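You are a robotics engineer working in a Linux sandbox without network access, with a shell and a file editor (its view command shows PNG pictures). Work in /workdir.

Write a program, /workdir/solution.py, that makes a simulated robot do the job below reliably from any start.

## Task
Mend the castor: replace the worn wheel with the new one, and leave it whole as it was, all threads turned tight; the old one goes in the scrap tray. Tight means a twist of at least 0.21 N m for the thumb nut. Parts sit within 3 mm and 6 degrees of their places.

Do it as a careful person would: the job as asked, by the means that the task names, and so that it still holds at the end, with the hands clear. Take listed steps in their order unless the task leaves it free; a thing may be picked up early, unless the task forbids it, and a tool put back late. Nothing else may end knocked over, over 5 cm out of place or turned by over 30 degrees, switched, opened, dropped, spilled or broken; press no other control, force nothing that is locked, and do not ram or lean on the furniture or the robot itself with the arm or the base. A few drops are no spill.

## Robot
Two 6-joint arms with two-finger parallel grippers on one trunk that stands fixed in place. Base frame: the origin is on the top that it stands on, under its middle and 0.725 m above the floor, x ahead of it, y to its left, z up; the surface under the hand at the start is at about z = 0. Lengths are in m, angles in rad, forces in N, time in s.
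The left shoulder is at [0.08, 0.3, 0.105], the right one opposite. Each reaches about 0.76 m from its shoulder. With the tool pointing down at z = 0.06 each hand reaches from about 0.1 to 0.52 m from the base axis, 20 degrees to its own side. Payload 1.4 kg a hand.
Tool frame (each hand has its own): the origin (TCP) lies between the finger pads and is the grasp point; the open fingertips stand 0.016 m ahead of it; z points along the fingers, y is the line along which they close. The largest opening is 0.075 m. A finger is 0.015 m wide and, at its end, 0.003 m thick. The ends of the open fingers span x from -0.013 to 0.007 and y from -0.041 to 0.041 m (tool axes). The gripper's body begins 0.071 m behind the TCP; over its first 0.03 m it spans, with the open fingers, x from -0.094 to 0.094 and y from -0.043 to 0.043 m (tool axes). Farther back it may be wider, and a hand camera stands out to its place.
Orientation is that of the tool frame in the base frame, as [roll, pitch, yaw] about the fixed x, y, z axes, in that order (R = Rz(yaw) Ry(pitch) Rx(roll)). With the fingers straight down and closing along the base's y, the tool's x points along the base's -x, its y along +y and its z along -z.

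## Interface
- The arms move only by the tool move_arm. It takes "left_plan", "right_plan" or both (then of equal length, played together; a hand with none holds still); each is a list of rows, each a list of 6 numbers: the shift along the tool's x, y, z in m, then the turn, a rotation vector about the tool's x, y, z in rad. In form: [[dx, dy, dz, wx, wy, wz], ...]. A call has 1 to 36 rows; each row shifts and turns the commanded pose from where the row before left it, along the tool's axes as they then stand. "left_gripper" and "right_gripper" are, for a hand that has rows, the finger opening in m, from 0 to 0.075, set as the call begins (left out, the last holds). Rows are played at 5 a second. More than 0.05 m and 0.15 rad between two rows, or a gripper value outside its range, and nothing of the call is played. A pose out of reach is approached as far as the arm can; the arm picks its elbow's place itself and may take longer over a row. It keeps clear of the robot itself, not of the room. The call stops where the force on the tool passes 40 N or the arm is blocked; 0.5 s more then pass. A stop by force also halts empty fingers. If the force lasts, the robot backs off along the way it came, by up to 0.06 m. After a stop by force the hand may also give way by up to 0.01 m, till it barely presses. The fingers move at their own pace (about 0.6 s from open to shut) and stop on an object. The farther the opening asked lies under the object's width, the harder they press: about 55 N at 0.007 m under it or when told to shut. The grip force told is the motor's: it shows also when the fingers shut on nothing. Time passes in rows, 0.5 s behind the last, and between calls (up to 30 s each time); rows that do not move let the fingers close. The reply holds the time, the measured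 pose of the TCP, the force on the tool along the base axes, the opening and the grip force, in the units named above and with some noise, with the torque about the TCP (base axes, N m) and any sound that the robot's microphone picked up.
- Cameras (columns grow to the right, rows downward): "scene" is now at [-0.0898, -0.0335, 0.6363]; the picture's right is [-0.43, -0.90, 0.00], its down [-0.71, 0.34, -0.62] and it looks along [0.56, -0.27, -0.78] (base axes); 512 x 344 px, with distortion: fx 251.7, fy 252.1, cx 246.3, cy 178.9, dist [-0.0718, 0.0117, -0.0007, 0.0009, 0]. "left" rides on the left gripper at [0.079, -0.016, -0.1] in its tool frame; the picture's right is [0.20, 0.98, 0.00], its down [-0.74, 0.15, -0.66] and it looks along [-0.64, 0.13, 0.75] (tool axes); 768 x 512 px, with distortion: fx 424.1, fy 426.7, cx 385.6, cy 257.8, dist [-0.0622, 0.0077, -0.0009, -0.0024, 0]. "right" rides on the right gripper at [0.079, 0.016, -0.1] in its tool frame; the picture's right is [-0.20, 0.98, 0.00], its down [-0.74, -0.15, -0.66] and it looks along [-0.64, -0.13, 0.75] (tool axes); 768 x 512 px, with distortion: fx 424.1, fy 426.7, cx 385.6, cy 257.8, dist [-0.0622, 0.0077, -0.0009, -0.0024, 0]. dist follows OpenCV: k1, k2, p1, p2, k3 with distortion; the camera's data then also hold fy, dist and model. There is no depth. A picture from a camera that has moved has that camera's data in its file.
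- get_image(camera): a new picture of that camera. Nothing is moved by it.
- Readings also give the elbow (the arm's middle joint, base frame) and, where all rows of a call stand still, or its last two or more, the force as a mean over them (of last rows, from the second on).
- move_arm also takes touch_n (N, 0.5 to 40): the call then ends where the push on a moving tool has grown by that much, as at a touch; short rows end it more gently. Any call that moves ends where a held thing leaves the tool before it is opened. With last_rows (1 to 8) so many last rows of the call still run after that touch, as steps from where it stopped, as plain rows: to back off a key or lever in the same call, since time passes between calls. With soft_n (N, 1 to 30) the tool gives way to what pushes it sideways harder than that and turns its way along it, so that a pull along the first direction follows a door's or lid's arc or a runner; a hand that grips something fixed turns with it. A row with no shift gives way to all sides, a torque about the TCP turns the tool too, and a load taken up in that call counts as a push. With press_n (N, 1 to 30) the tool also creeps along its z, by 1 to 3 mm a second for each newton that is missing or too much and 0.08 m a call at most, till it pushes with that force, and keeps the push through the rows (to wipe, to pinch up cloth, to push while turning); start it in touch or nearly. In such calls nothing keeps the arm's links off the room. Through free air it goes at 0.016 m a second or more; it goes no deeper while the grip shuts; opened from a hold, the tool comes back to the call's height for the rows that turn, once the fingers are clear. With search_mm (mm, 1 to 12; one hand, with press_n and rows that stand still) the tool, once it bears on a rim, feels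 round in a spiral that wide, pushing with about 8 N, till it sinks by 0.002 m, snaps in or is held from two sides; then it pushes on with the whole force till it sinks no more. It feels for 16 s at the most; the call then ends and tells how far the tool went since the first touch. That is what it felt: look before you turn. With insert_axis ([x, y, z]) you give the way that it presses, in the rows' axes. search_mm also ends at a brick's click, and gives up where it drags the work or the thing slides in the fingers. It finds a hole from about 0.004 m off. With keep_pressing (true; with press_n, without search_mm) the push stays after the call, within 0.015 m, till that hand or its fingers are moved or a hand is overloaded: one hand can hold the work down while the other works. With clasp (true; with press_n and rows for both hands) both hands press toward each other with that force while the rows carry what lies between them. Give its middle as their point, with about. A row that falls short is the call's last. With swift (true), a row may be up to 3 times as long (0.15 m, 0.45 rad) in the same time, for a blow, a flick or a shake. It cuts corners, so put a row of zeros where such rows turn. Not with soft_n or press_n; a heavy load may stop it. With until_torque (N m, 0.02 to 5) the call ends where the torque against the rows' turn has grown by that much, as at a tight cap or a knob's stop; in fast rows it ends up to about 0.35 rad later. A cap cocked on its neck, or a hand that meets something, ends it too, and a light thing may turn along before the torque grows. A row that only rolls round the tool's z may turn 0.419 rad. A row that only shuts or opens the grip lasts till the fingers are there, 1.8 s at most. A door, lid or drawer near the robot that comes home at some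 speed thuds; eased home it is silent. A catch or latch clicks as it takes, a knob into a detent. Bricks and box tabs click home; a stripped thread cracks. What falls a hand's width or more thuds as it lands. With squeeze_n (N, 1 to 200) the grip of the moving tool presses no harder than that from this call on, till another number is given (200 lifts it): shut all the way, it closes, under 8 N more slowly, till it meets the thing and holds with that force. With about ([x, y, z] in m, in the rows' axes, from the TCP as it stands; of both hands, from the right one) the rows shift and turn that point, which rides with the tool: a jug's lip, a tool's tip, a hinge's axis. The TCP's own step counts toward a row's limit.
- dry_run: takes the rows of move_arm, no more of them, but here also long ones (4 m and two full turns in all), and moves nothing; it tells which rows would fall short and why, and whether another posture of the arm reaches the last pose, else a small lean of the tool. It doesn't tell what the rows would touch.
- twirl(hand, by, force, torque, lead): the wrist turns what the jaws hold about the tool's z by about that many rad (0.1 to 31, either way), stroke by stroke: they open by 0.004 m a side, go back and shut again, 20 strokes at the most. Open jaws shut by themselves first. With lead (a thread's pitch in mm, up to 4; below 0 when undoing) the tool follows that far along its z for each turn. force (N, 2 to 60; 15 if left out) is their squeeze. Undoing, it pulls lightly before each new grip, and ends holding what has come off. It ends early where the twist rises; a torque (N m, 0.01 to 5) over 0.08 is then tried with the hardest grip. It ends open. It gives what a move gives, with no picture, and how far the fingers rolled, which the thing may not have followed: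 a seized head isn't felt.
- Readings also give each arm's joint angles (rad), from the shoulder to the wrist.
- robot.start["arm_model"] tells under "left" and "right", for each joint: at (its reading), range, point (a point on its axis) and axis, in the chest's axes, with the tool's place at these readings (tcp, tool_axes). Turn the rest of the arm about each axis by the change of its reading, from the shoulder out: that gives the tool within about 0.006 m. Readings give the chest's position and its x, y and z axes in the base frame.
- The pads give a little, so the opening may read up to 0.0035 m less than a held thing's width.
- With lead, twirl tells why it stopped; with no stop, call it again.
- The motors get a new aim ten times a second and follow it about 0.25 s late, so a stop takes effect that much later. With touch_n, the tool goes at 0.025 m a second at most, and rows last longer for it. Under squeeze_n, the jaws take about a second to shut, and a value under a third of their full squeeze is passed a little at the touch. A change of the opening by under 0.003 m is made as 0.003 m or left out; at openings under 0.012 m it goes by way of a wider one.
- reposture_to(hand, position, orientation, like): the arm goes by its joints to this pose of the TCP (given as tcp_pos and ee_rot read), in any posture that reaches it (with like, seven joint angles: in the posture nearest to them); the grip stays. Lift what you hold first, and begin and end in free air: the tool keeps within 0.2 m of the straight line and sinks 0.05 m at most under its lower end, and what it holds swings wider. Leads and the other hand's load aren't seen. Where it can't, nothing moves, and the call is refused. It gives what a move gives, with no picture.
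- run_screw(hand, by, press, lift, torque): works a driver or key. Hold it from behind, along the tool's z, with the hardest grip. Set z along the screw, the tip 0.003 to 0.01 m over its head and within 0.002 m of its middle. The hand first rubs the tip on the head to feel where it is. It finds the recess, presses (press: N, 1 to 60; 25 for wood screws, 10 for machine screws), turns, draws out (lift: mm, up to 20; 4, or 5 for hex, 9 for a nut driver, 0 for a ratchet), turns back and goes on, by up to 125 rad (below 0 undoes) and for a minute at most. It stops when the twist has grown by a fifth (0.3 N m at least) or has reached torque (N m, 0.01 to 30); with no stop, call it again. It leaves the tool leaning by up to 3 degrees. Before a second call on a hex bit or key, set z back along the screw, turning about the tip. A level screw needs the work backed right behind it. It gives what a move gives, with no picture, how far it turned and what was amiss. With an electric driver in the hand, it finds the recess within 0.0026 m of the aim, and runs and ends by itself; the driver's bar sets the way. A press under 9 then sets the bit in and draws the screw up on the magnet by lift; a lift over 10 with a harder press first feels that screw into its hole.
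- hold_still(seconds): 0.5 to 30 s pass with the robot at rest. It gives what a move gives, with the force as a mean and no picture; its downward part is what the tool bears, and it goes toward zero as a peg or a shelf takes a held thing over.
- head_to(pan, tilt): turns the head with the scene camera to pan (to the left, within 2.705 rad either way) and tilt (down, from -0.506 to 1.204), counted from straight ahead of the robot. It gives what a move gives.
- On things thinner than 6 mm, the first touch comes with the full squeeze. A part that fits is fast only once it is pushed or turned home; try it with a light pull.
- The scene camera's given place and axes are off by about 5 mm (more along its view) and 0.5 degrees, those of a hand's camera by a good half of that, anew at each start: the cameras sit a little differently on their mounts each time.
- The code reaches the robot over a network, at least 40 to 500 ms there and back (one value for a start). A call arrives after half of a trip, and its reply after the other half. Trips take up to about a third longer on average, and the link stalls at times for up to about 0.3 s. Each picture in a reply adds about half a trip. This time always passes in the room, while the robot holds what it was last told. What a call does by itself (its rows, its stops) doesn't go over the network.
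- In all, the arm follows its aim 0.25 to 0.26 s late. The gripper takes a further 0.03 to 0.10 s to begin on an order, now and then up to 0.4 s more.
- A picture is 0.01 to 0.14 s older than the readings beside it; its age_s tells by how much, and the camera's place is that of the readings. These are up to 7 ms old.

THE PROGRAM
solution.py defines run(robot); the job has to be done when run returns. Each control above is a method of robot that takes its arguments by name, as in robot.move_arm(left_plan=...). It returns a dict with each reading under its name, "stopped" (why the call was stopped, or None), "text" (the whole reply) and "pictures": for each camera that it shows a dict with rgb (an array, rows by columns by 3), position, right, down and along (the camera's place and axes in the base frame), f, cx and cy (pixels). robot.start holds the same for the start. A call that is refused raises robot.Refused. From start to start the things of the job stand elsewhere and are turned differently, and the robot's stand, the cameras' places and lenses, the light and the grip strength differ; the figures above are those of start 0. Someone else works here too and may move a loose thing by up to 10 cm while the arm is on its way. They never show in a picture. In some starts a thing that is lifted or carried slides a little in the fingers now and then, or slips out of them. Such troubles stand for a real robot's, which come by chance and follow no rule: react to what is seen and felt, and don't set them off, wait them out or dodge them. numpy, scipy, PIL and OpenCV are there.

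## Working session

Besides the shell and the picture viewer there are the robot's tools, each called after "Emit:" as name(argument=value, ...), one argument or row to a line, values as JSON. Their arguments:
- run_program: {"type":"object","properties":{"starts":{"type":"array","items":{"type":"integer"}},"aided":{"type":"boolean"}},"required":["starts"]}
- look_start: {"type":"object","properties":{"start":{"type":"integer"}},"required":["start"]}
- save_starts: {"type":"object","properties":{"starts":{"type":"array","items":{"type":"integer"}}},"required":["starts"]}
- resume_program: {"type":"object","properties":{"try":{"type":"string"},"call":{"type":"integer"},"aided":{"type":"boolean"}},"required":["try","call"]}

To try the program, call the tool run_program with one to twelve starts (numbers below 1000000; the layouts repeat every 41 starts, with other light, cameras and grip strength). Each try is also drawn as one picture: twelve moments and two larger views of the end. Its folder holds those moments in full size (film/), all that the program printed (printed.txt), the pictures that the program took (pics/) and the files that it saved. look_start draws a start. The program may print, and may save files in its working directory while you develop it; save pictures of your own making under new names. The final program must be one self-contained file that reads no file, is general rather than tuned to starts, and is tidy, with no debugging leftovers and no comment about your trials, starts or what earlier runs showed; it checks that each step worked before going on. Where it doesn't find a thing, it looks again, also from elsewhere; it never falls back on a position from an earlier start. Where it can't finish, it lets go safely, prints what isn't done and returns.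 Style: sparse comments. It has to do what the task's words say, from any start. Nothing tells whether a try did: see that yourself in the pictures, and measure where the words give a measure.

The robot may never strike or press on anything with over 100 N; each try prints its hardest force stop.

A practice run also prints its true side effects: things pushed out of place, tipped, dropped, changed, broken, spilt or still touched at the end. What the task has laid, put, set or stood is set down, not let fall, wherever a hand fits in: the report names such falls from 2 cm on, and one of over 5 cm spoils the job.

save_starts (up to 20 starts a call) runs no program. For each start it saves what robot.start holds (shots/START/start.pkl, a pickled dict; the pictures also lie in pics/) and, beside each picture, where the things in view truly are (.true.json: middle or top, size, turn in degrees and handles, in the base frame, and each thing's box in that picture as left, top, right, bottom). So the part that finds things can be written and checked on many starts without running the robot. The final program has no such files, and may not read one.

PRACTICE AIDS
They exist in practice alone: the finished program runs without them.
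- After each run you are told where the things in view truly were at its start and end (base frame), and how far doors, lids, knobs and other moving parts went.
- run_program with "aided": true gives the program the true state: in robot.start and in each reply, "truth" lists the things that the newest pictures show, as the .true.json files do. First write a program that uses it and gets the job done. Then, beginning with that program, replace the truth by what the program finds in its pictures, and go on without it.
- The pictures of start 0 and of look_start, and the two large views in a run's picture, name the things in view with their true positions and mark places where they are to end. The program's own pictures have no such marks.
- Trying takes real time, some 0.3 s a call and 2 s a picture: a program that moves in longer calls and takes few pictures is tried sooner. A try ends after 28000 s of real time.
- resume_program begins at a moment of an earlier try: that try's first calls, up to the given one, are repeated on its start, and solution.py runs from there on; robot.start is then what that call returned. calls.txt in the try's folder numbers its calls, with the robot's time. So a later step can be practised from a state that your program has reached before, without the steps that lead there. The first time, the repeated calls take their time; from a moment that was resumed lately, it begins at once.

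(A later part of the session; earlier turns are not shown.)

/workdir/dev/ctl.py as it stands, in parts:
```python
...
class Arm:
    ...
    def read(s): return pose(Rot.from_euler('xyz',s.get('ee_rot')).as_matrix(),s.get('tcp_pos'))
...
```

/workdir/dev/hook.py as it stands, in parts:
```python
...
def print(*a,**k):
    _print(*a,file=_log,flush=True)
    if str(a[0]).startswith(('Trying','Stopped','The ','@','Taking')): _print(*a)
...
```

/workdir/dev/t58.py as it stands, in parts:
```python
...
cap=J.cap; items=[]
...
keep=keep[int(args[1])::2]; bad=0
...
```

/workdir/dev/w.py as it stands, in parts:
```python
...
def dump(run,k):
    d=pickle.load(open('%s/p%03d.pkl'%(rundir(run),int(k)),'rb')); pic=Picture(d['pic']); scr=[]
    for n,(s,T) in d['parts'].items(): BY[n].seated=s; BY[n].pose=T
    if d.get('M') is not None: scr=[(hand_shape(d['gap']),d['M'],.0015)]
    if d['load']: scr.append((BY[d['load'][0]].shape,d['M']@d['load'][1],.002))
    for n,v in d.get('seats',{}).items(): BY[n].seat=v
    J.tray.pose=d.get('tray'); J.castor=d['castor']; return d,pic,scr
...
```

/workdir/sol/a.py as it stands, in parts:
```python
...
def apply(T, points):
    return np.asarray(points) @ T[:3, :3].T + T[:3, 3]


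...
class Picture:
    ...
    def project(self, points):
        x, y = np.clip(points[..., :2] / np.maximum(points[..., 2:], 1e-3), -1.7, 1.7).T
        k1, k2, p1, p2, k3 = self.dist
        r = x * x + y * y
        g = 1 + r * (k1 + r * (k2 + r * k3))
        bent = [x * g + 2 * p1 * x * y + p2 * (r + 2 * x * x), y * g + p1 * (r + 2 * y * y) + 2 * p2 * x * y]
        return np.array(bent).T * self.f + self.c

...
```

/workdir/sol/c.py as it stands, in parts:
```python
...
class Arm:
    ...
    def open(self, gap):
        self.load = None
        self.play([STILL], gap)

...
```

```bash
cd /workdir && sed -n 400,800p sol/e.py
```

```text
        for _ in range(2):
            self.lift(arm, part.free + 0.012 - arm.holding()[2, 3])
            if arm.holding()[2, 3] > part.free + 0.003:
                part.proud = 0
                return True
        return False

    def take(self, part):
        """Pick a part up, and off its stud if it is on it."""
        arm = self.pick(part)
        seated, part.seated = part.seated, False
        self.look(arm)
        part.lifted = True
        if not seated:
            self.lift(arm, 0.02)
        elif not self.pull_off(arm):
            raise Trouble(f'the {part.name} does not come off')
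        return arm

    def lower(self, arm, P, low, step, steer=True):
        """Lower the held part along the upright through P. False if it bears before it is at low."""
        top = arm.holding()[2, 3]
        for z in np.linspace(top, low, max(1, round((top - low) / step)) + 1)[1:]:
            goal = arm.leaning(moved(P, Z * (z - P[2, 3])) @ inv(arm.load.offset))
            lag = (arm.aim - arm.reading())[:3, 3] + 0.3 * (arm.at() - goal)[:3, 3]
            stop = arm.go(moved(goal, steer * np.clip(lag, -0.005, 0.005) * [1, 1, 0]), step=0.004)
            arm.descent.append(((arm.at() - goal)[2, 3], arm.sense('wrist_force')[2]))
            behind, push = arm.descent[-1] - np.median(arm.descent, axis=0)
            if TRACE: print('     z %.1f' % (z * 1e3), rel(self, arm.holding()[:3, 3]), arm.sense('wrist_force'), mm((arm.aim - arm.reading())[:3, 3]))
            if stop or behind > 0.006 or behind > 0.002 and push > 7:
                return False
        return True

    def let_go(self, arm):
        part = arm.load
        arm.go(moved(arm.at(), -0.0005 * Z))
        arm.open(part.gap)
        self.lift(arm, part.hover(arm.at() @ part.offset))

    def set_down(self, arm, Q, hover=0.018):
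        part = arm.load
        if Q is None:
            raise Trouble(f'there is no room to put the {part.name} down')
        self.blocked.append(Q[:3, 3])
        self.travel(arm, arm.leaning(moved(Q, Z * hover) @ inv(part.offset)))
        self.look(arm)
        self.lower(arm, Q, Q[2, 3] - 0.016, 0.0025)
        if arm.holding()[2, 3] > Q[2, 3] + 0.009:
            raise Trouble(f'the {part.name} came down on something')
        self.blocked.pop()
        part.pose = moved(Q, (arm.holding() - Q)[:3, 3] * [1, 1, 0])
        self.let_go(arm)
        self.follow(arm, part)

    def park(self, arm):
        self.set_down(arm, self.parking(arm, arm.load, arm.load.offset))

    def sidle(self, arm, P):
        """Look at the castor with the held wheel beside the axle, where it does not hide it."""
        out = (P[:3, 3] - arm.pivots[0]) * [1, 1, 0]
        beside = twist(np.r_[0, 0, 0, Z * 0.1 / np.linalg.norm(out)], arm.pivots[0]) @ moved(P, -0.04 * unit(out))
        arm.allow_for_sag()
        for z in (HIGH, 0.105):
            self.travel(arm, arm.leaning(moved(beside, Z * (z - P[2, 3])) @ inv(arm.load.offset)))
            self.look(arm)

    def thread_on(self, arm, low):
        """Bring the held part over its stud and lower it till it bears at this height.

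        Where it bears too early, it is lifted and tried at the likeliest spot that is left."""
        part = arm.load
        P = self.on_stud(arm, part, part.offset, -0.01)
        if P is None:
            raise Trouble(f'the {part.name} sits badly in the fingers')
        if isinstance(part, Wheel):
            self.sidle(arm, P)
        self.travel(arm, arm.leaning(moved(P, Z * (part.free + 0.015 - P[2, 3])) @ inv(part.offset)))
        self.look(arm)
        self.lower(arm, P, part.free + 0.004, 0.002)
        stages = [(part.free - 0.004, 0.0018, True), (part.entry + 0.005, 0.004, True),
                  (max(part.entry - 0.008, low - 0.002), 0.0018, True),
                  (low + 0.005, 0.006, False), (low - 0.012, 0.002, False)]
        spots = np.array([(x, y, 0) for x, y in product(np.linspace(-0.006, 0.006, 49), repeat=2)])
        odds, drift = (1 + (apart(spots, 0) / 0.002) ** 2) ** -2, 0
        for attempt in range(14):
            if attempt % 5 == 0:
                self.look(arm)
            spot = spots[odds.argmax()]
            Q = moved(P, spot - drift)
            for z, step, steer in stages:
                if z < arm.holding()[2, 3] - 0.001 and not self.lower(arm, Q, z, step, steer):
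                    break
            borne = arm.holding()[:3, 3] - P[:3, 3] * [1, 1, 0]
            if borne[2] < low + 0.003:
                return
            catch = 0.0025 if borne[2] > part.entry + 0.015 else 0.001
            odds = odds * (1 - 0.95 * np.exp(-(apart(spots, borne) / catch) ** 4))
            drift = np.clip(drift + 0.4 * (borne - spot) * [1, 1, 0], -0.0015, 0.0015)
            self.lift(arm, 0.012)
            self.lower(arm, moved(P, spots[odds.argmax()] - drift), borne[2] + 0.006, 0.002)
        raise Trouble(f'the {part.name} does not go on')

    def push_home(self, arm):
        """Press the held cap down on the axle till it snaps on."""
        P, rest = self.on_stud(arm, self.cap, self.cap.offset, -1), np.median(arm.descent, axis=0)[1]
        for z in np.arange(arm.holding()[2, 3] - 0.003, 0.085, -0.0015):
            stop = arm.go(arm.leaning(moved(P, Z * (z - P[2, 3])) @ inv(self.cap.offset)))
            if TRACE: print('     push %.1f' % (z * 1e3), rel(self, arm.holding()[:3, 3]), arm.sense('wrist_force'))
            pressed = arm.sense('wrist_force')[2] > min(rest + (16 if arm.snapped else 30), 36)
            if stop or pressed or apart(arm.holding()[:3, 3], P[:3, 3]) > 0.004:
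                break
        if not arm.snapped:
            raise Trouble('the cap did not snap on')

    def standing_proud(self, arm, part):
        """By how much a part stands over its seat. None if it is not seen on its stud."""
        view, fits = self.look(arm), []
        screens = self.screens(view, part)
        for z in np.arange(part.seat[2], part.free, 0.004):
            fits.append(refine(view.pic, part.shape, view.T @ self.seat(part, z), screens, part.middle,
                               [0.0005, 0.0005, 0.004, 0.01, 0.01, 0.01], axes=view.T[:3, :3], widest=4))
        fit = max(fits, key=lambda f: f.merit)
        part.fit = fit  # DEV
        if fit.score > 0.45:
            return (inv(view.T) @ fit.pose)[2, 3] - part.seat[2]

    def confirm(self, arm, part, proud, tolerance):
        seen = self.standing_proud(arm, part)
        if seen is None or not -0.004 < seen - proud < tolerance:
            raise Trouble(f'the {part.name} is not in its place')

    # ---- threads

    def nut_grip(self, arm, nut, z, yaw):
        point = self.seat(nut, z)[:3, 3]
        return arm.leaning(standing(point, arm.azimuth(point) + yaw * DEG) @ inv(nut.hold(0)))

    def swing(self, arm, nut, end, pace, climb=0.0, **options):
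        """Turn the hand about the nut's stud to this yaw, by pace a row, in degrees."""
        start = arm.yaw()
        z, shares = self.seat(nut)[2, 3], np.linspace(0, 1, int(abs(end - start) / pace) + 2)[1:]
        path = [self.nut_grip(arm, nut, z + climb * k, start + (end - start) * k) for k in shares]
        if pace > 8:
            return arm.go(*path, turn=0.44, swift=True, **options)
        return arm.go(*path, turn=0.149, **options)

    def straddle(self, nut):
        """Bring the nearer hand down around a nut."""
        P = self.seat(nut)
        arm = min(self.arms, key=lambda a: apart(a.pivots[0], P[:3, 3]))
        self.travel(arm, self.nut_grip(arm, nut, P[2, 3] + 0.025, 0), nut.gap)
        for rise in (0.006, 0):
            self.look(arm)
            if not arm.settle(self.nut_grip(arm, nut, P[2, 3] + rise, 0), 0.001 + rise / 4):
                raise Trouble(f'the hand does not get down around the {nut.name}')
        return arm

    def regrip(self, arm, nut, yaw, squeeze):
        """Turn the open hand back and grip the nut; higher up, if the fingertips catch the plate."""
        for _ in range(3):
            arm.must(self.swing(arm, nut, yaw, 21))
            if arm.grip(nut, squeeze, 0.0003):
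                return
            arm.open(nut.width + 0.012)
            nut.proud += 0.0015
        raise Trouble(f'the fingers missed the {nut.name}')

    def loose(self, arm, nut):
        """Whether the gripped nut follows a light pull."""
        before, z, yaw = arm.at()[2, 3], self.seat(nut)[2, 3], arm.yaw()
        arm.go(self.nut_grip(arm, nut, z + 0.005, yaw), step=0.002)
        rise = arm.at()[2, 3] - before
        print('   pull %.1f' % (rise * 1e3), arm.sense('wrist_force'))  # DEV
        arm.go(self.nut_grip(arm, nut, z, yaw), step=0.002)
        return rise > 0.0025

    def unscrew(self, nut):
        arm = self.straddle(nut)
        for stroke in range(20):
            self.regrip(arm, nut, -SWING, 45 if nut.proud < 2 * CLIMB else nut.squeeze)
            free = stroke == 0 and nut.proud > THREAD - 0.0015 and self.loose(arm, nut)
            if not free:
                stop = self.swing(arm, nut, SWING, 15 if stroke else 8, CLIMB)
                nut.proud = min(nut.proud + CLIMB, THREAD)
                if nut.proud < THREAD:
                    arm.must(stop)
                free = nut.proud >= THREAD and self.loose(arm, nut)
            arm.open(nut.width + 0.012)
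            if free:
                self.swing(arm, nut, 0, 21)
                return
        raise Trouble(f'the {nut.name} does not come loose')

    def screw(self, nut):
        arm = self.straddle(nut)
        for stroke in range(20):
            self.regrip(arm, nut, SWING, nut.squeeze)
            press = 0.002 if stroke < 2 else 0
            nut.proud -= press
            snug = self.swing(arm, nut, -SWING, 8, -CLIMB, until_torque=0.2)
            nut.proud = max(0, nut.proud + press - CLIMB)
            arm.open(nut.width + 0.012)
            if snug and self.tighten(arm, nut):
                nut.proud = 0
                self.swing(arm, nut, 0, 21)
                self.lift(arm, 0.025)
                return self.confirm(arm, nut, 0, 0.0015)
        raise Trouble(f'the {nut.name} does not get tight')

    def tighten(self, arm, nut):
        self.regrip(arm, nut, 45, 50)
        stop = self.swing(arm, nut, -45, 2.6, until_torque=TIGHT)
        if TRACE: state(arm, 'tight yaw %.1f' % yaw(arm))
        arm.open(nut.width + 0.012)
        return bool(stop) and 'torque' in stop

    # ---- the steps

    def remove(self, part):
        if part in self.nuts and part.seated:
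            self.unscrew(part)
        if part.seated or part.pose is not None and part.foot(part.pose)[2] > 0.018 and self.plan(part):
            self.park(self.take(part))

    def gather(self, part):
        """Fetch a part that has fallen where the new wheel would cover it."""
        if part.pose is None:
            self.find(part)
        if apart(part.pose[:3, 3], self.castor[:3, 3]) < 0.08:
            self.park(self.take(part))

    def scrapped(self):
        P = self.worn.pose
        return P is not None and apart(P[:3, 3], self.tray.pose[:3, 3]) < 0.03 and tilt(P) < 7 * DEG

    def scrap(self, wheel):
        self.find(self.tray)
        if not self.scrapped():
            arm = self.take(wheel)
            self.set_down(arm, self.in_tray(arm, wheel.offset), 0.035)
        if not self.scrapped():
            raise Trouble('the worn wheel does not lie in the scrap tray')

    def check(self, wheel):
        self.find(wheel)
        self.scrap(wheel)

    def mount(self, arm):
        part = arm.load
        proud = THREAD if part in self.nuts else 0
        arm.snapped = False
        self.thread_on(arm, part.seat[2] + (0.002 if part is self.cap else proud))
        if part is self.cap:
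            self.push_home(arm)
        part.seated, part.proud = True, proud
        self.let_go(arm)
        self.confirm(arm, part, proud, 0.002)

    def take_upright(self, part):
        """Take a part; put it down and grip it anew till the grip serves for putting it on."""
        for _ in range(6):
            arm = self.take(part)
            square = part.lean is None and apart(apply(inv(part.offset), PADS), 0) < 0.02
            if square and self.on_stud(arm, part, part.offset, -0.01) is not None:
                return arm
            self.park(arm)
        raise Trouble(f'no good grip on the {part.name} was found')

    def install(self, part):
        if not part.seated or part is self.cap or part.proud > 0.002 + THREAD * (part in self.nuts):
            self.mount(self.take_upright(part))
        if part in self.nuts:
            self.screw(part)

    # ---- when something goes wrong

    def put_aside(self, arm):
        """Park the held part, or leave it on its stud if it sticks there."""
        part, P = arm.load, arm.holding()
        if apart(P[:3, 3], self.seat(part)[:3, 3]) < 0.008 and P[2, 3] < part.free and not self.pull_off(arm):
            part.seated, part.proud = True, max(0, arm.holding()[2, 3] - part.seat[2])
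            return self.let_go(arm)
        part.seated, part.proud = False, 0
        self.look(arm)
        if part is self.worn and not self.new.seated and self.on_stud(arm, part, part.offset, 0) is not None:
            self.mount(arm)
        else:
            self.park(arm)

    def recover(self, part):
        """Get back to an empty hand and a known place of the part."""
        arm = self.busy or self.right
        if arm.load and not arm.lost():
            try:
                return self.put_aside(arm)
            except Slipped as trouble:
                print(f'{trouble}.')
        if arm.load:
            part.pose = standing(self.ground(arm.holding()[:3, 3]), heading_of(arm.at()))
        arm.open(max(part.gap, arm.sense('finger_gap')))
        self.lift(arm, 0.03)
        point = self.seat(part, 0.11)[:3, 3]
        self.travel(arm, self.raised(arm, arm.overlook(point, 0.07)))
        part.seated = False
        proud = self.standing_proud(arm, part)
        if proud is not None and not self.taken_by_other(part):
            part.seated, part.proud, part.pose = True, max(0, proud), None
        else:
            part.proud = 0
            self.seek(part)

    def taken_by_other(self, part):
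        return any(p.seated and p is not part and (p.seat == part.seat).all() for p in self.parts)

    def persist(self, step, part):
        failures = 0
        while failures < 8:
            try:
                if failures:
                    self.recover(part)
                return step(part)
            except (Trouble, self.robot.Refused) as trouble:
                if isinstance(trouble, Lost) and self.buried(part):
                    raise
                print(f'Trying again: {trouble}.')
                failures += 4 if isinstance(trouble, Lost) else 1
        raise Trouble(f'the {part.name} failed too often')

    def buried(self, part):
        """Whether a part may have fallen into or under the new wheel."""
        loose = isinstance(part, SmallPart) and not part.seated and not any(arm.load for arm in self.arms)
        near = part.pose is None or apart(part.pose[:3, 3], self.castor[:3, 3]) < 0.08
        return self.new.seated and loose and near

    def work(self):
        while self.steps:
            self.persist(*self.steps[0])
            del self.steps[0]

    def mend(self):
        self.survey()
        try:
            self.work()
        except Trouble as trouble:
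            if not self.buried(self.steps[0][1]):
                raise
            print(f'Taking the new wheel off again: {trouble}.')
            self.steps = self.programme(self.remove, self.new)
            self.work()

    def withdraw(self):
        for arm in self.arms:
            try:
                if arm.load and not arm.lost():
                    self.put_aside(arm)
                elif self.busy is arm:
                    arm.open(0.075)
                self.rest(arm)
            except (Trouble, self.robot.Refused) as trouble:
                print(f'The {arm.name} arm stays where it is: {trouble}.')


def run(robot):
    job = Job(robot)
    try:
        job.mend()
        print('The castor has its new wheel, and the worn one is in the scrap tray.')
    except (Trouble, robot.Refused) as trouble:
        left = ', '.join(f'{step.__name__} the {part.name}' for step, part in job.steps)
        print(f'Stopped: {trouble}. Not done: {left}.')
    job.withdraw()
```

```bash
cd /workdir && cat dev/t58.py; echo ------; cat dev/t57.py; echo -----; cat dev/w.py; echo ----; cat dev/hook.py
```

```text
# cap stance test: locate from the logged prior and from its flip
import sys,re,glob,pickle
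args=sys.argv[1:]; sys.argv=sys.argv[:1]
src=''.join(open('/workdir/%s/%s.py'%(args[0],k)).read() for k in 'abcde')
w=open('/workdir/dev/w.py').read().split("if __name__")[0].replace("exec(''.join(open('/workdir/sol/%s.py'%k).read() for k in 'abcde'))","exec(src)")
exec(w); np.set_printoptions(suppress=True,precision=2,linewidth=160)
cap=J.cap; items=[]
for d in sorted(glob.glob('/workdir/runs/0[456]*_start*')):
    try: L=open(d+'/log.txt').read().split('\n')
    except: continue
    k=None; n=0
    for l in L:
        m=re.match(r'L(\d+) ',l)
        if m: k=int(m[1])
        m=re.match(r'  loc   cap ([\d.]+)/(\d+) at \[(.*?)\] ax \[(.*?)\]',l)
        if m and k is not None:
            try: p=pickle.load(open(d+'/p%03d.pkl'%k,'rb'))
            except: continue
            at=np.array(m[3].split(),float)/1e3+p['castor'][:3,3]; ax=unit(np.array(m[4].split(),float))
            P=pose(turn_between(Z,ax) if ax[2]>-.999 else rot(X*np.pi),at)
            tr=[t for t in p['truth'] or [] if 'cap' in t['name'] and 'centre' in t]
            if not tr or apart(tr[0]['centre'],apply(P,cap.middle))>.02 or p['parts']['cap'][0]: continue
            t=tr[0]['tilt']
            if t<10:
                n+=1
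                if n!=2: continue
            items.append((d.split('/')[-1].replace('start',''),k,P,t))
from collections import Counter
cnt=Counter(); keep=[]
for it in items:
    cnt[it[0]]+=1
    if cnt[it[0]]<=14 and not(it[0].startswith('045') and cnt[it[0]]>4): keep.append(it)
keep=keep[int(args[1])::2]; bad=0
for run,k,P,t in keep:
    d,pic,scr=dump(run,k); v=View(pic,d['T'],scr); res=[]
    flip=P@twist(np.r_[0,0,0,np.pi,0,0],cap.middle)
    for S in (P,flip):
        cap.pose=S; r=J.locate(v,cap); res.append((r,cap.pose[:3,2],cap.fit.hits if r else 0,cap.fit.score if r else 0))
    ok=[r>0 and abs(np.degrees(np.arccos(np.clip(a[2],-1,1)))-t)<20 for r,a,*_ in res]; same=res[0][1]@res[1][1]>.85
    flag='' if all(ok) and same else 'BAD'; bad+=bool(flag)
    print(flag,run,k,'tilt',t,*['| %.2f %d %.2f %s'%(r,h,s,a) for r,a,h,s in res],flush=True)
print('total',len(keep),'bad',bad)
------
import sys
args=sys.argv[1:]; sys.argv=sys.argv[:1]
exec(open('/workdir/dev/w.py').read().split("if __name__")[0])
np.set_printoptions(suppress=True,precision=2,linewidth=160)
cap=J.cap
for k in (189,190,191,194,196,197):
    d,pic,scr=dump('65_164',k); v=View(pic,d['T'],scr); P=cap.pose.copy()
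    print(k,'prior',(P[:3,3]-J.castor[:3,3])*1e3,P[:3,2])
    flip=P@twist(np.r_[0,0,0,np.pi,0,0],cap.middle)
    for name,S in (('same',P),('flip',flip),('flip-3',moved(flip,-.003*Z))):
        f=J.best_fit(v,cap,[(S,S)],(2.5,6))
        if f: T=inv(v.T)@f.pose; print('   ',name,'hits %.1f score %.2f least %.2f merit %.1f'%(f.hits,f.score,f.least,f.merit),(apply(T,cap.middle)-J.castor[:3,3])*1e3,T[:3,2])
    foot=cap.foot(P)
    for st,_ in cap.stances():
        f=J.match(v,cap,[moved(S,foot) for S in st],40)
        if f: T=inv(v.T)@f.pose; print('    match','hits %.1f score %.2f least %.2f merit %.1f'%(f.hits,f.score,f.least,f.merit),(apply(T,cap.middle)-J.castor[:3,3])*1e3,T[:3,2])
-----
# w.py run cols scale [box x0,y0,x1,y1|-] draw(0/1) idx...
import pickle,glob,sys
exec(''.join(open('/workdir/sol/%s.py'%k).read() for k in 'abcde'))
class R: start=pickle.load(open('/workdir/shots/0/start.pkl','rb')); Refused=KeyError
J=Job(R); BY={p.name:p for p in J.parts}
def draw(pic,items,screens=(),sc=1,box=None):
    im=cv2.resize(pic.rgb[:,:,::-1],None,fx=sc,fy=sc,interpolation=cv2.INTER_CUBIC if sc>=1 else cv2.INTER_AREA)
    for k,(sh,T) in enumerate(items):
        i=visible(pic,sh,T,[o for o in screens if o[0] is not sh]); P=sh.seen(T)[0][i]
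        for u in (pic.project(P)+.5)*sc-.5: cv2.circle(im,tuple(np.round(u*8).astype(int)),6,[(0,255,255),(255,0,255),(255,255,0),(0,255,0)][min(k,3)],-1,cv2.LINE_AA,3)
    if pic.size[0]>600: im=im[::-1,::-1]
    else: im=cv2.copyMakeBorder(im,0,int(512*sc)-im.shape[0]+1,0,int(768*sc)-im.shape[1]+1,0)[:round(512*sc),:round(768*sc)]
    if box: im=im[int(box[1]*sc):int(box[3]*sc),int(box[0]*sc):int(box[2]*sc)]
    return im.copy()
def rundir(r):
    r=str(r).split('_'); return sorted(glob.glob('/workdir/runs/%03d_start%s'%(int(r[0]),r[1] if len(r)>1 else '*')))[0]
def dump(run,k):
    d=pickle.load(open('%s/p%03d.pkl'%(rundir(run),int(k)),'rb')); pic=Picture(d['pic']); scr=[]
    for n,(s,T) in d['parts'].items(): BY[n].seated=s; BY[n].pose=T
    if d.get('M') is not None: scr=[(hand_shape(d['gap']),d['M'],.0015)]
    if d['load']: scr.append((BY[d['load'][0]].shape,d['M']@d['load'][1],.002))
    for n,v in d.get('seats',{}).items(): BY[n].seat=v
    J.tray.pose=d.get('tray'); J.castor=d['castor']; return d,pic,scr
if __name__=='__main__':
    run,cols,sc=sys.argv[1],int(sys.argv[2]),float(sys.argv[3]); box=None if sys.argv[4]=='-' else list(map(int,sys.argv[4].split(','))); ims=[]
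    for k in sys.argv[6:]:
        d,pic,scr=dump(*(k.split(':') if ':' in k else (run,k))); items=[]
        if int(sys.argv[5]):
            items=[(J.assembly(),d['T']@d['castor'])]+[s[:2] for s in scr[1:]]+[(p.shape,d['T']@p.pose) for p in J.parts+[J.tray] if not p.seated and p.pose is not None and not(d['load'] and d['load'][0]==p.name)]
        im=draw(pic,items,scr,sc,box); cv2.putText(im,k,(3,16),0,.6,(0,255,255),2); ims.append(im)
    while len(ims)%cols: ims.append(ims[0]*0)
    cv2.imwrite('/workdir/pics/m.png',np.vstack([np.hstack(ims[k:k+cols]) for k in range(0,len(ims),cols)]))
----


# ======== DEV ========
import pickle,sys,time
np.set_printoptions(suppress=True,linewidth=200)
_print=print; _log=open('log.txt','w')
def print(*a,**k):
    _print(*a,file=_log,flush=True)
    if str(a[0]).startswith(('Trying','Stopped','The ','@','Taking')): _print(*a)
def mm(v): return np.round(np.asarray(v)*1e3,1)+0.
def dg(v): return np.round(np.degrees(v),1)+0.
class D: limit=3000; n=0; truth=None; last=None; dump=True; calls=0
def _axle(j):
    for t in D.truth or []:
        if 'fork' in t['name']: D.ax=np.array([t['centre'][0],t['centre'][1]+.063,0])
    return getattr(D,'ax',j.castor[:3,3])
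D.axle=_axle
def extra(now): return [l for l in now['text'].split('\n') if not l.startswith(('stopped','left_','right_','clock','chest','head pan','truth')) and 'joints allow' not in l and 'stops so far' not in l]
def rel(j,p): return mm(np.asarray(p)-j.castor[:3,3])
def _picture(self,camera):
    if time.time()-D.t0>D.limit: raise SystemExit('dev time limit')
    r=self.robot.get_image(camera=camera); D.truth=r.get('truth'); D.last=r['pictures'][camera]; return Picture(D.last)
Job.picture=_picture
_look=Job.look
def look(self,arm,without=None):
    T0=arm.at(); v=_look(self,arm,without); T=arm.at(); f=arm.fit
    s='L%d %s t%.0f sc %.2f/%d inn %s %s tcp %s'%(D.n,arm.name[0],self.now['clock'],f.score,f.hits,mm((T-T0)[:3,3]),dg(np.linalg.norm(log(T[:3,:3]@T0[:3,:3].T))),rel(self,T[:3,3]))
    if arm.load: p=arm.load; P=T@p.offset; s+=' | %s %.2f/%d off %s at %s tilt %s'%(p.name,p.fit.score,p.fit.hits,mm(p.offset[:3,3]),rel(self,P[:3,3]),dg(P[:2,2]))
    print(s)
    if D.dump: pickle.dump(dict(pic=D.last,cam=arm.name,truth=D.truth,M=arm.mount,T=v.T,castor=self.castor,gap=float(arm.sense('finger_gap')),load=arm.load and (arm.load.name,arm.load.offset),parts={p.name:(p.seated,p.pose) for p in self.parts},seats={p.name:p.seat+Z*p.proud for p in self.parts},tray=self.tray.pose),open('p%03d.pkl'%D.n,'wb'))
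    D.n+=1; return v
Job.look=look
_play=Arm.play
def play(self,rows,gap=None,**o):
    r=_play(self,rows,gap,**o); e=extra(self.job.now)
    if r or e: print('   !',str(r)[:150],e)
    return r
Arm.play=play
def state(a,tag=''):
    j=a.job; T=a.at()
    print(tag,'t%.1f'%j.now['clock'],'tcp',rel(j,T[:3,3]),'part',rel(j,(T@a.load.offset)[:3,3]) if a.load else '','F',a.sense('wrist_force'),'Tq',a.sense('ft_torque'),'gap',a.sense('finger_gap'),'lag',mm((a.aim-a.reading())[:3,3]))
def show(j,*keys):
    for t in D.truth or []:
        if 'centre' in t and any(k in t['name'] for k in keys): print('     truth',t['name'],mm(np.array(t['centre'])-D.axle(j)),t.get('yaw'),t.get('tilt'))
def save(j,name):
    idx=lambda v:('@part',j.parts.index(v)) if isinstance(v,Part) else ('@arm',v.name) if isinstance(v,Arm) else v
    plain=lambda o:{k:idx(v) for k,v in o.__dict__.items() if not isinstance(v,(Shape,Fit,Job,View)) and k not in('robot','now','parts','arms','tray','nuts','descent','steps')}
    pickle.dump(dict(job=plain(j),left=plain(j.left),right=plain(j.right),parts=[plain(p) for p in j.parts+[j.tray]],n=D.n),open(name+'.state','wb')); print('SAVED',name,j.now['clock'])
def fresh(robot):
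    st=robot.start; robot.start=dict(st,arm_model=pickle.load(open('/workdir/shots/0/start.pkl','rb'))['arm_model']); j=Job(robot); return j
def restore(robot,f):
    j=fresh(robot); d=pickle.load(open(f,'rb')); D.n=d['n']
    back=lambda v:(j.parts[v[1]] if v[0]=='@part' else getattr(j,v[1])) if isinstance(v,tuple) and len(v)==2 and isinstance(v[0],str) and v[0][0]=='@' else v
    keep=('width','height','free','tips','squeeze','seat','entry','middle','gap','radius')
    for o,dd in [(j,d['job']),(j.left,d['left']),(j.right,d['right'])]+list(zip(j.parts+[j.tray],d['parts'])): o.__dict__.update({k:back(v) for k,v in dd.items() if k not in keep})
    return j

def _wrap(name,fmt):
    f=getattr(Job,name)
    def g(self,*a,**k):
        r=f(self,*a,**k)
        try: print(fmt(self,r,*a))
        except Exception as e: print('fmt',name,e)
        return r
    setattr(Job,name,g)
def _th(j,r,v,t): return '   %s %s'%(t.name,'NOT FOUND' if not r else '%.2f/%d at %s ax %s hd %s'%(r,t.fit.hits if t.fit else -1,rel(j,t.pose[:3,3]),np.round(t.pose[:3,2],2)+0.,dg(bearing(t.pose[:3,0])+np.pi/2)))
_wrap('locate',lambda j,r,v,t:'  loc'+_th(j,r,v,t)); _wrap('search',lambda j,r,v,t:'  search'+_th(j,r,v,t))
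_wrap('plan',lambda j,r,p:'PLAN %s none'%p.name if r is None else 'PLAN %s %s lean %s at %s yaw %s'%(p.name,r[0].name,dg(tilt(r[1])) if p.lean is None else 'RIGHTING %s roll %s left %s'%(dg(p.lean),dg(roll(r[2])),dg(left_over(r[1]))),rel(j,r[2][:3,3]),dg(wrap(bearing(r[2][:3,0])+np.pi/2-r[0].azimuth(r[2][:3,3])))))
_wrap('plan_shove',lambda j,r,p:'SHOVE %s '%p.name+('none' if r is None else '%s gap %d lean %s from %s by %s'%(r[0].name,r[1]*1e3,dg(tilt(r[2])),rel(j,apply(r[2],TIPS)),mm(r[3]))))
_wrap('shove',lambda j,r,p:'  shoved %s %s'%(r,show(j,p.name.split()[-1])))
_wrap('parking',lambda j,r,a,*_:'PARK none' if r is None else 'PARK %s yaw %s'%(rel(j,r[:3,3]),dg(wrap(bearing(r[:3,0])+np.pi/2-a.azimuth(r[:3,3])))))
_wrap('lower',lambda j,r,a,*_:'  lower %s -> %s F %s'%(r,rel(j,a.holding()[:3,3]),a.sense('wrist_force')))
_wrap('lift',lambda j,r,a,*_:'  lift %s -> %s F %s'%(r,rel(j,(a.holding() if a.load else a.at())[:3,3]),a.sense('wrist_force')))
_wrap('pick',lambda j,r,p:'  picked gap %.1f off %s'%(r.sense('finger_gap')*1e3,mm(p.offset[:3,3])))
def yaw(a): T=a.at(); return dg(wrap(heading_of(T)-a.azimuth(T[:3,3])))
TRACE=False
_grip=Arm.grip
def grip(a,p,*s):
    r=_grip(a,p,*s)
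    if not r: print('   GRIP gap',a.sense('finger_gap'))
    return r
Arm.grip=grip
_wrap('standing_proud',lambda j,r,a,p:'  proud %s %s %.2f/%d'%(p.name,None if r is None else mm(r),p.fit.score,p.fit.hits))
_persist=Job.persist
def persist(j,f,p):
    k=17-len(j.steps); print('STEP',k,f.__name__,p.name,'t%.0f'%j.now['clock'],'real %.0f'%(time.time()-D.t0),'cpu %.0f'%time.process_time()); save(j,'s%d'%k)
    _persist(j,f,p); show(j,p.name.split()[-1])
Job.persist=persist
D.t0=time.time()
_recover=Job.recover
def recover(j,p):
    print('RECOVER',p.name); save(j,'r%d'%D.n); show(j,p.name.split()[-1]); _recover(j,p); show(j,p.name.split()[-1])
Job.recover=recover
def steps(j,first=0,last=17):
    j.steps=j.steps[first:]
    for k in range(first,last): j.persist(*j.steps[0]); del j.steps[0]
    save(j,'end')

def auto(robot,run):
    import glob
    c=robot.start['clock']; best=[]
    for f in glob.glob('/workdir/runs/%s_start*/log.txt'%run):
        for l in open(f):
            if l.startswith('SAVED'): _,n,t=l.split(); best.append((abs(float(t)-c),f[:-7]+n+'.state'))
    print('@ restore',min(best),c); return restore(robot,min(best)[1])
```

```bash
cd /workdir && cat > dev/t59.py <<'EOF'
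# collect cap items once
import sys
sys.argv=['x','sol','0']
src=open('/workdir/dev/t58.py').read().split('keep=keep[')[0]
exec(src)
pickle.dump(keep,open('/workdir/dev/capitems.pkl','wb')); print(len(keep))
ims=[]
odd=[it for it in keep if it[3]>10]
print(len(odd), Counter(it[0] for it in odd))
for run,k,P,t in odd[::2][:60]:
    d,pic,scr=dump(run,k)
    c=pic.project(apply(d['T']@P,cap.middle)); z=apply(d['T']@P,cap.middle)[2]; r=0.016/z*pic.f[0]
    M=np.array([[55/r,0,55-c[0]*55/r],[0,55/r,55-c[1]*55/r]])
    im=cv2.warpAffine(pic.rgb[:,:,::-1],M,(110,110),flags=cv2.INTER_CUBIC)[::-1,::-1].copy()
    cv2.putText(im,'%s:%d'%(run[1:],k),(1,9),0,.33,(255,255,255),1); cv2.putText(im,'%d'%t,(1,106),0,.4,(255,255,255),1); ims.append(im)
while len(ims)%10: ims.append(ims[0]*0)
cv2.imwrite('/workdir/pics/m.png',np.vstack([np.hstack(ims[k:k+10]) for k in range(0,len(ims),10)]))
EOF
python3 dev/t59.py
```

```text
159
104 Counter({'047_1': 14, '063_187': 14, '065_164': 13, '065_175': 13, '048_1': 12, '046_0': 8, '059_187': 8, '065_167': 7, '060_210': 5, '065_173': 5, '065_174': 5})
```

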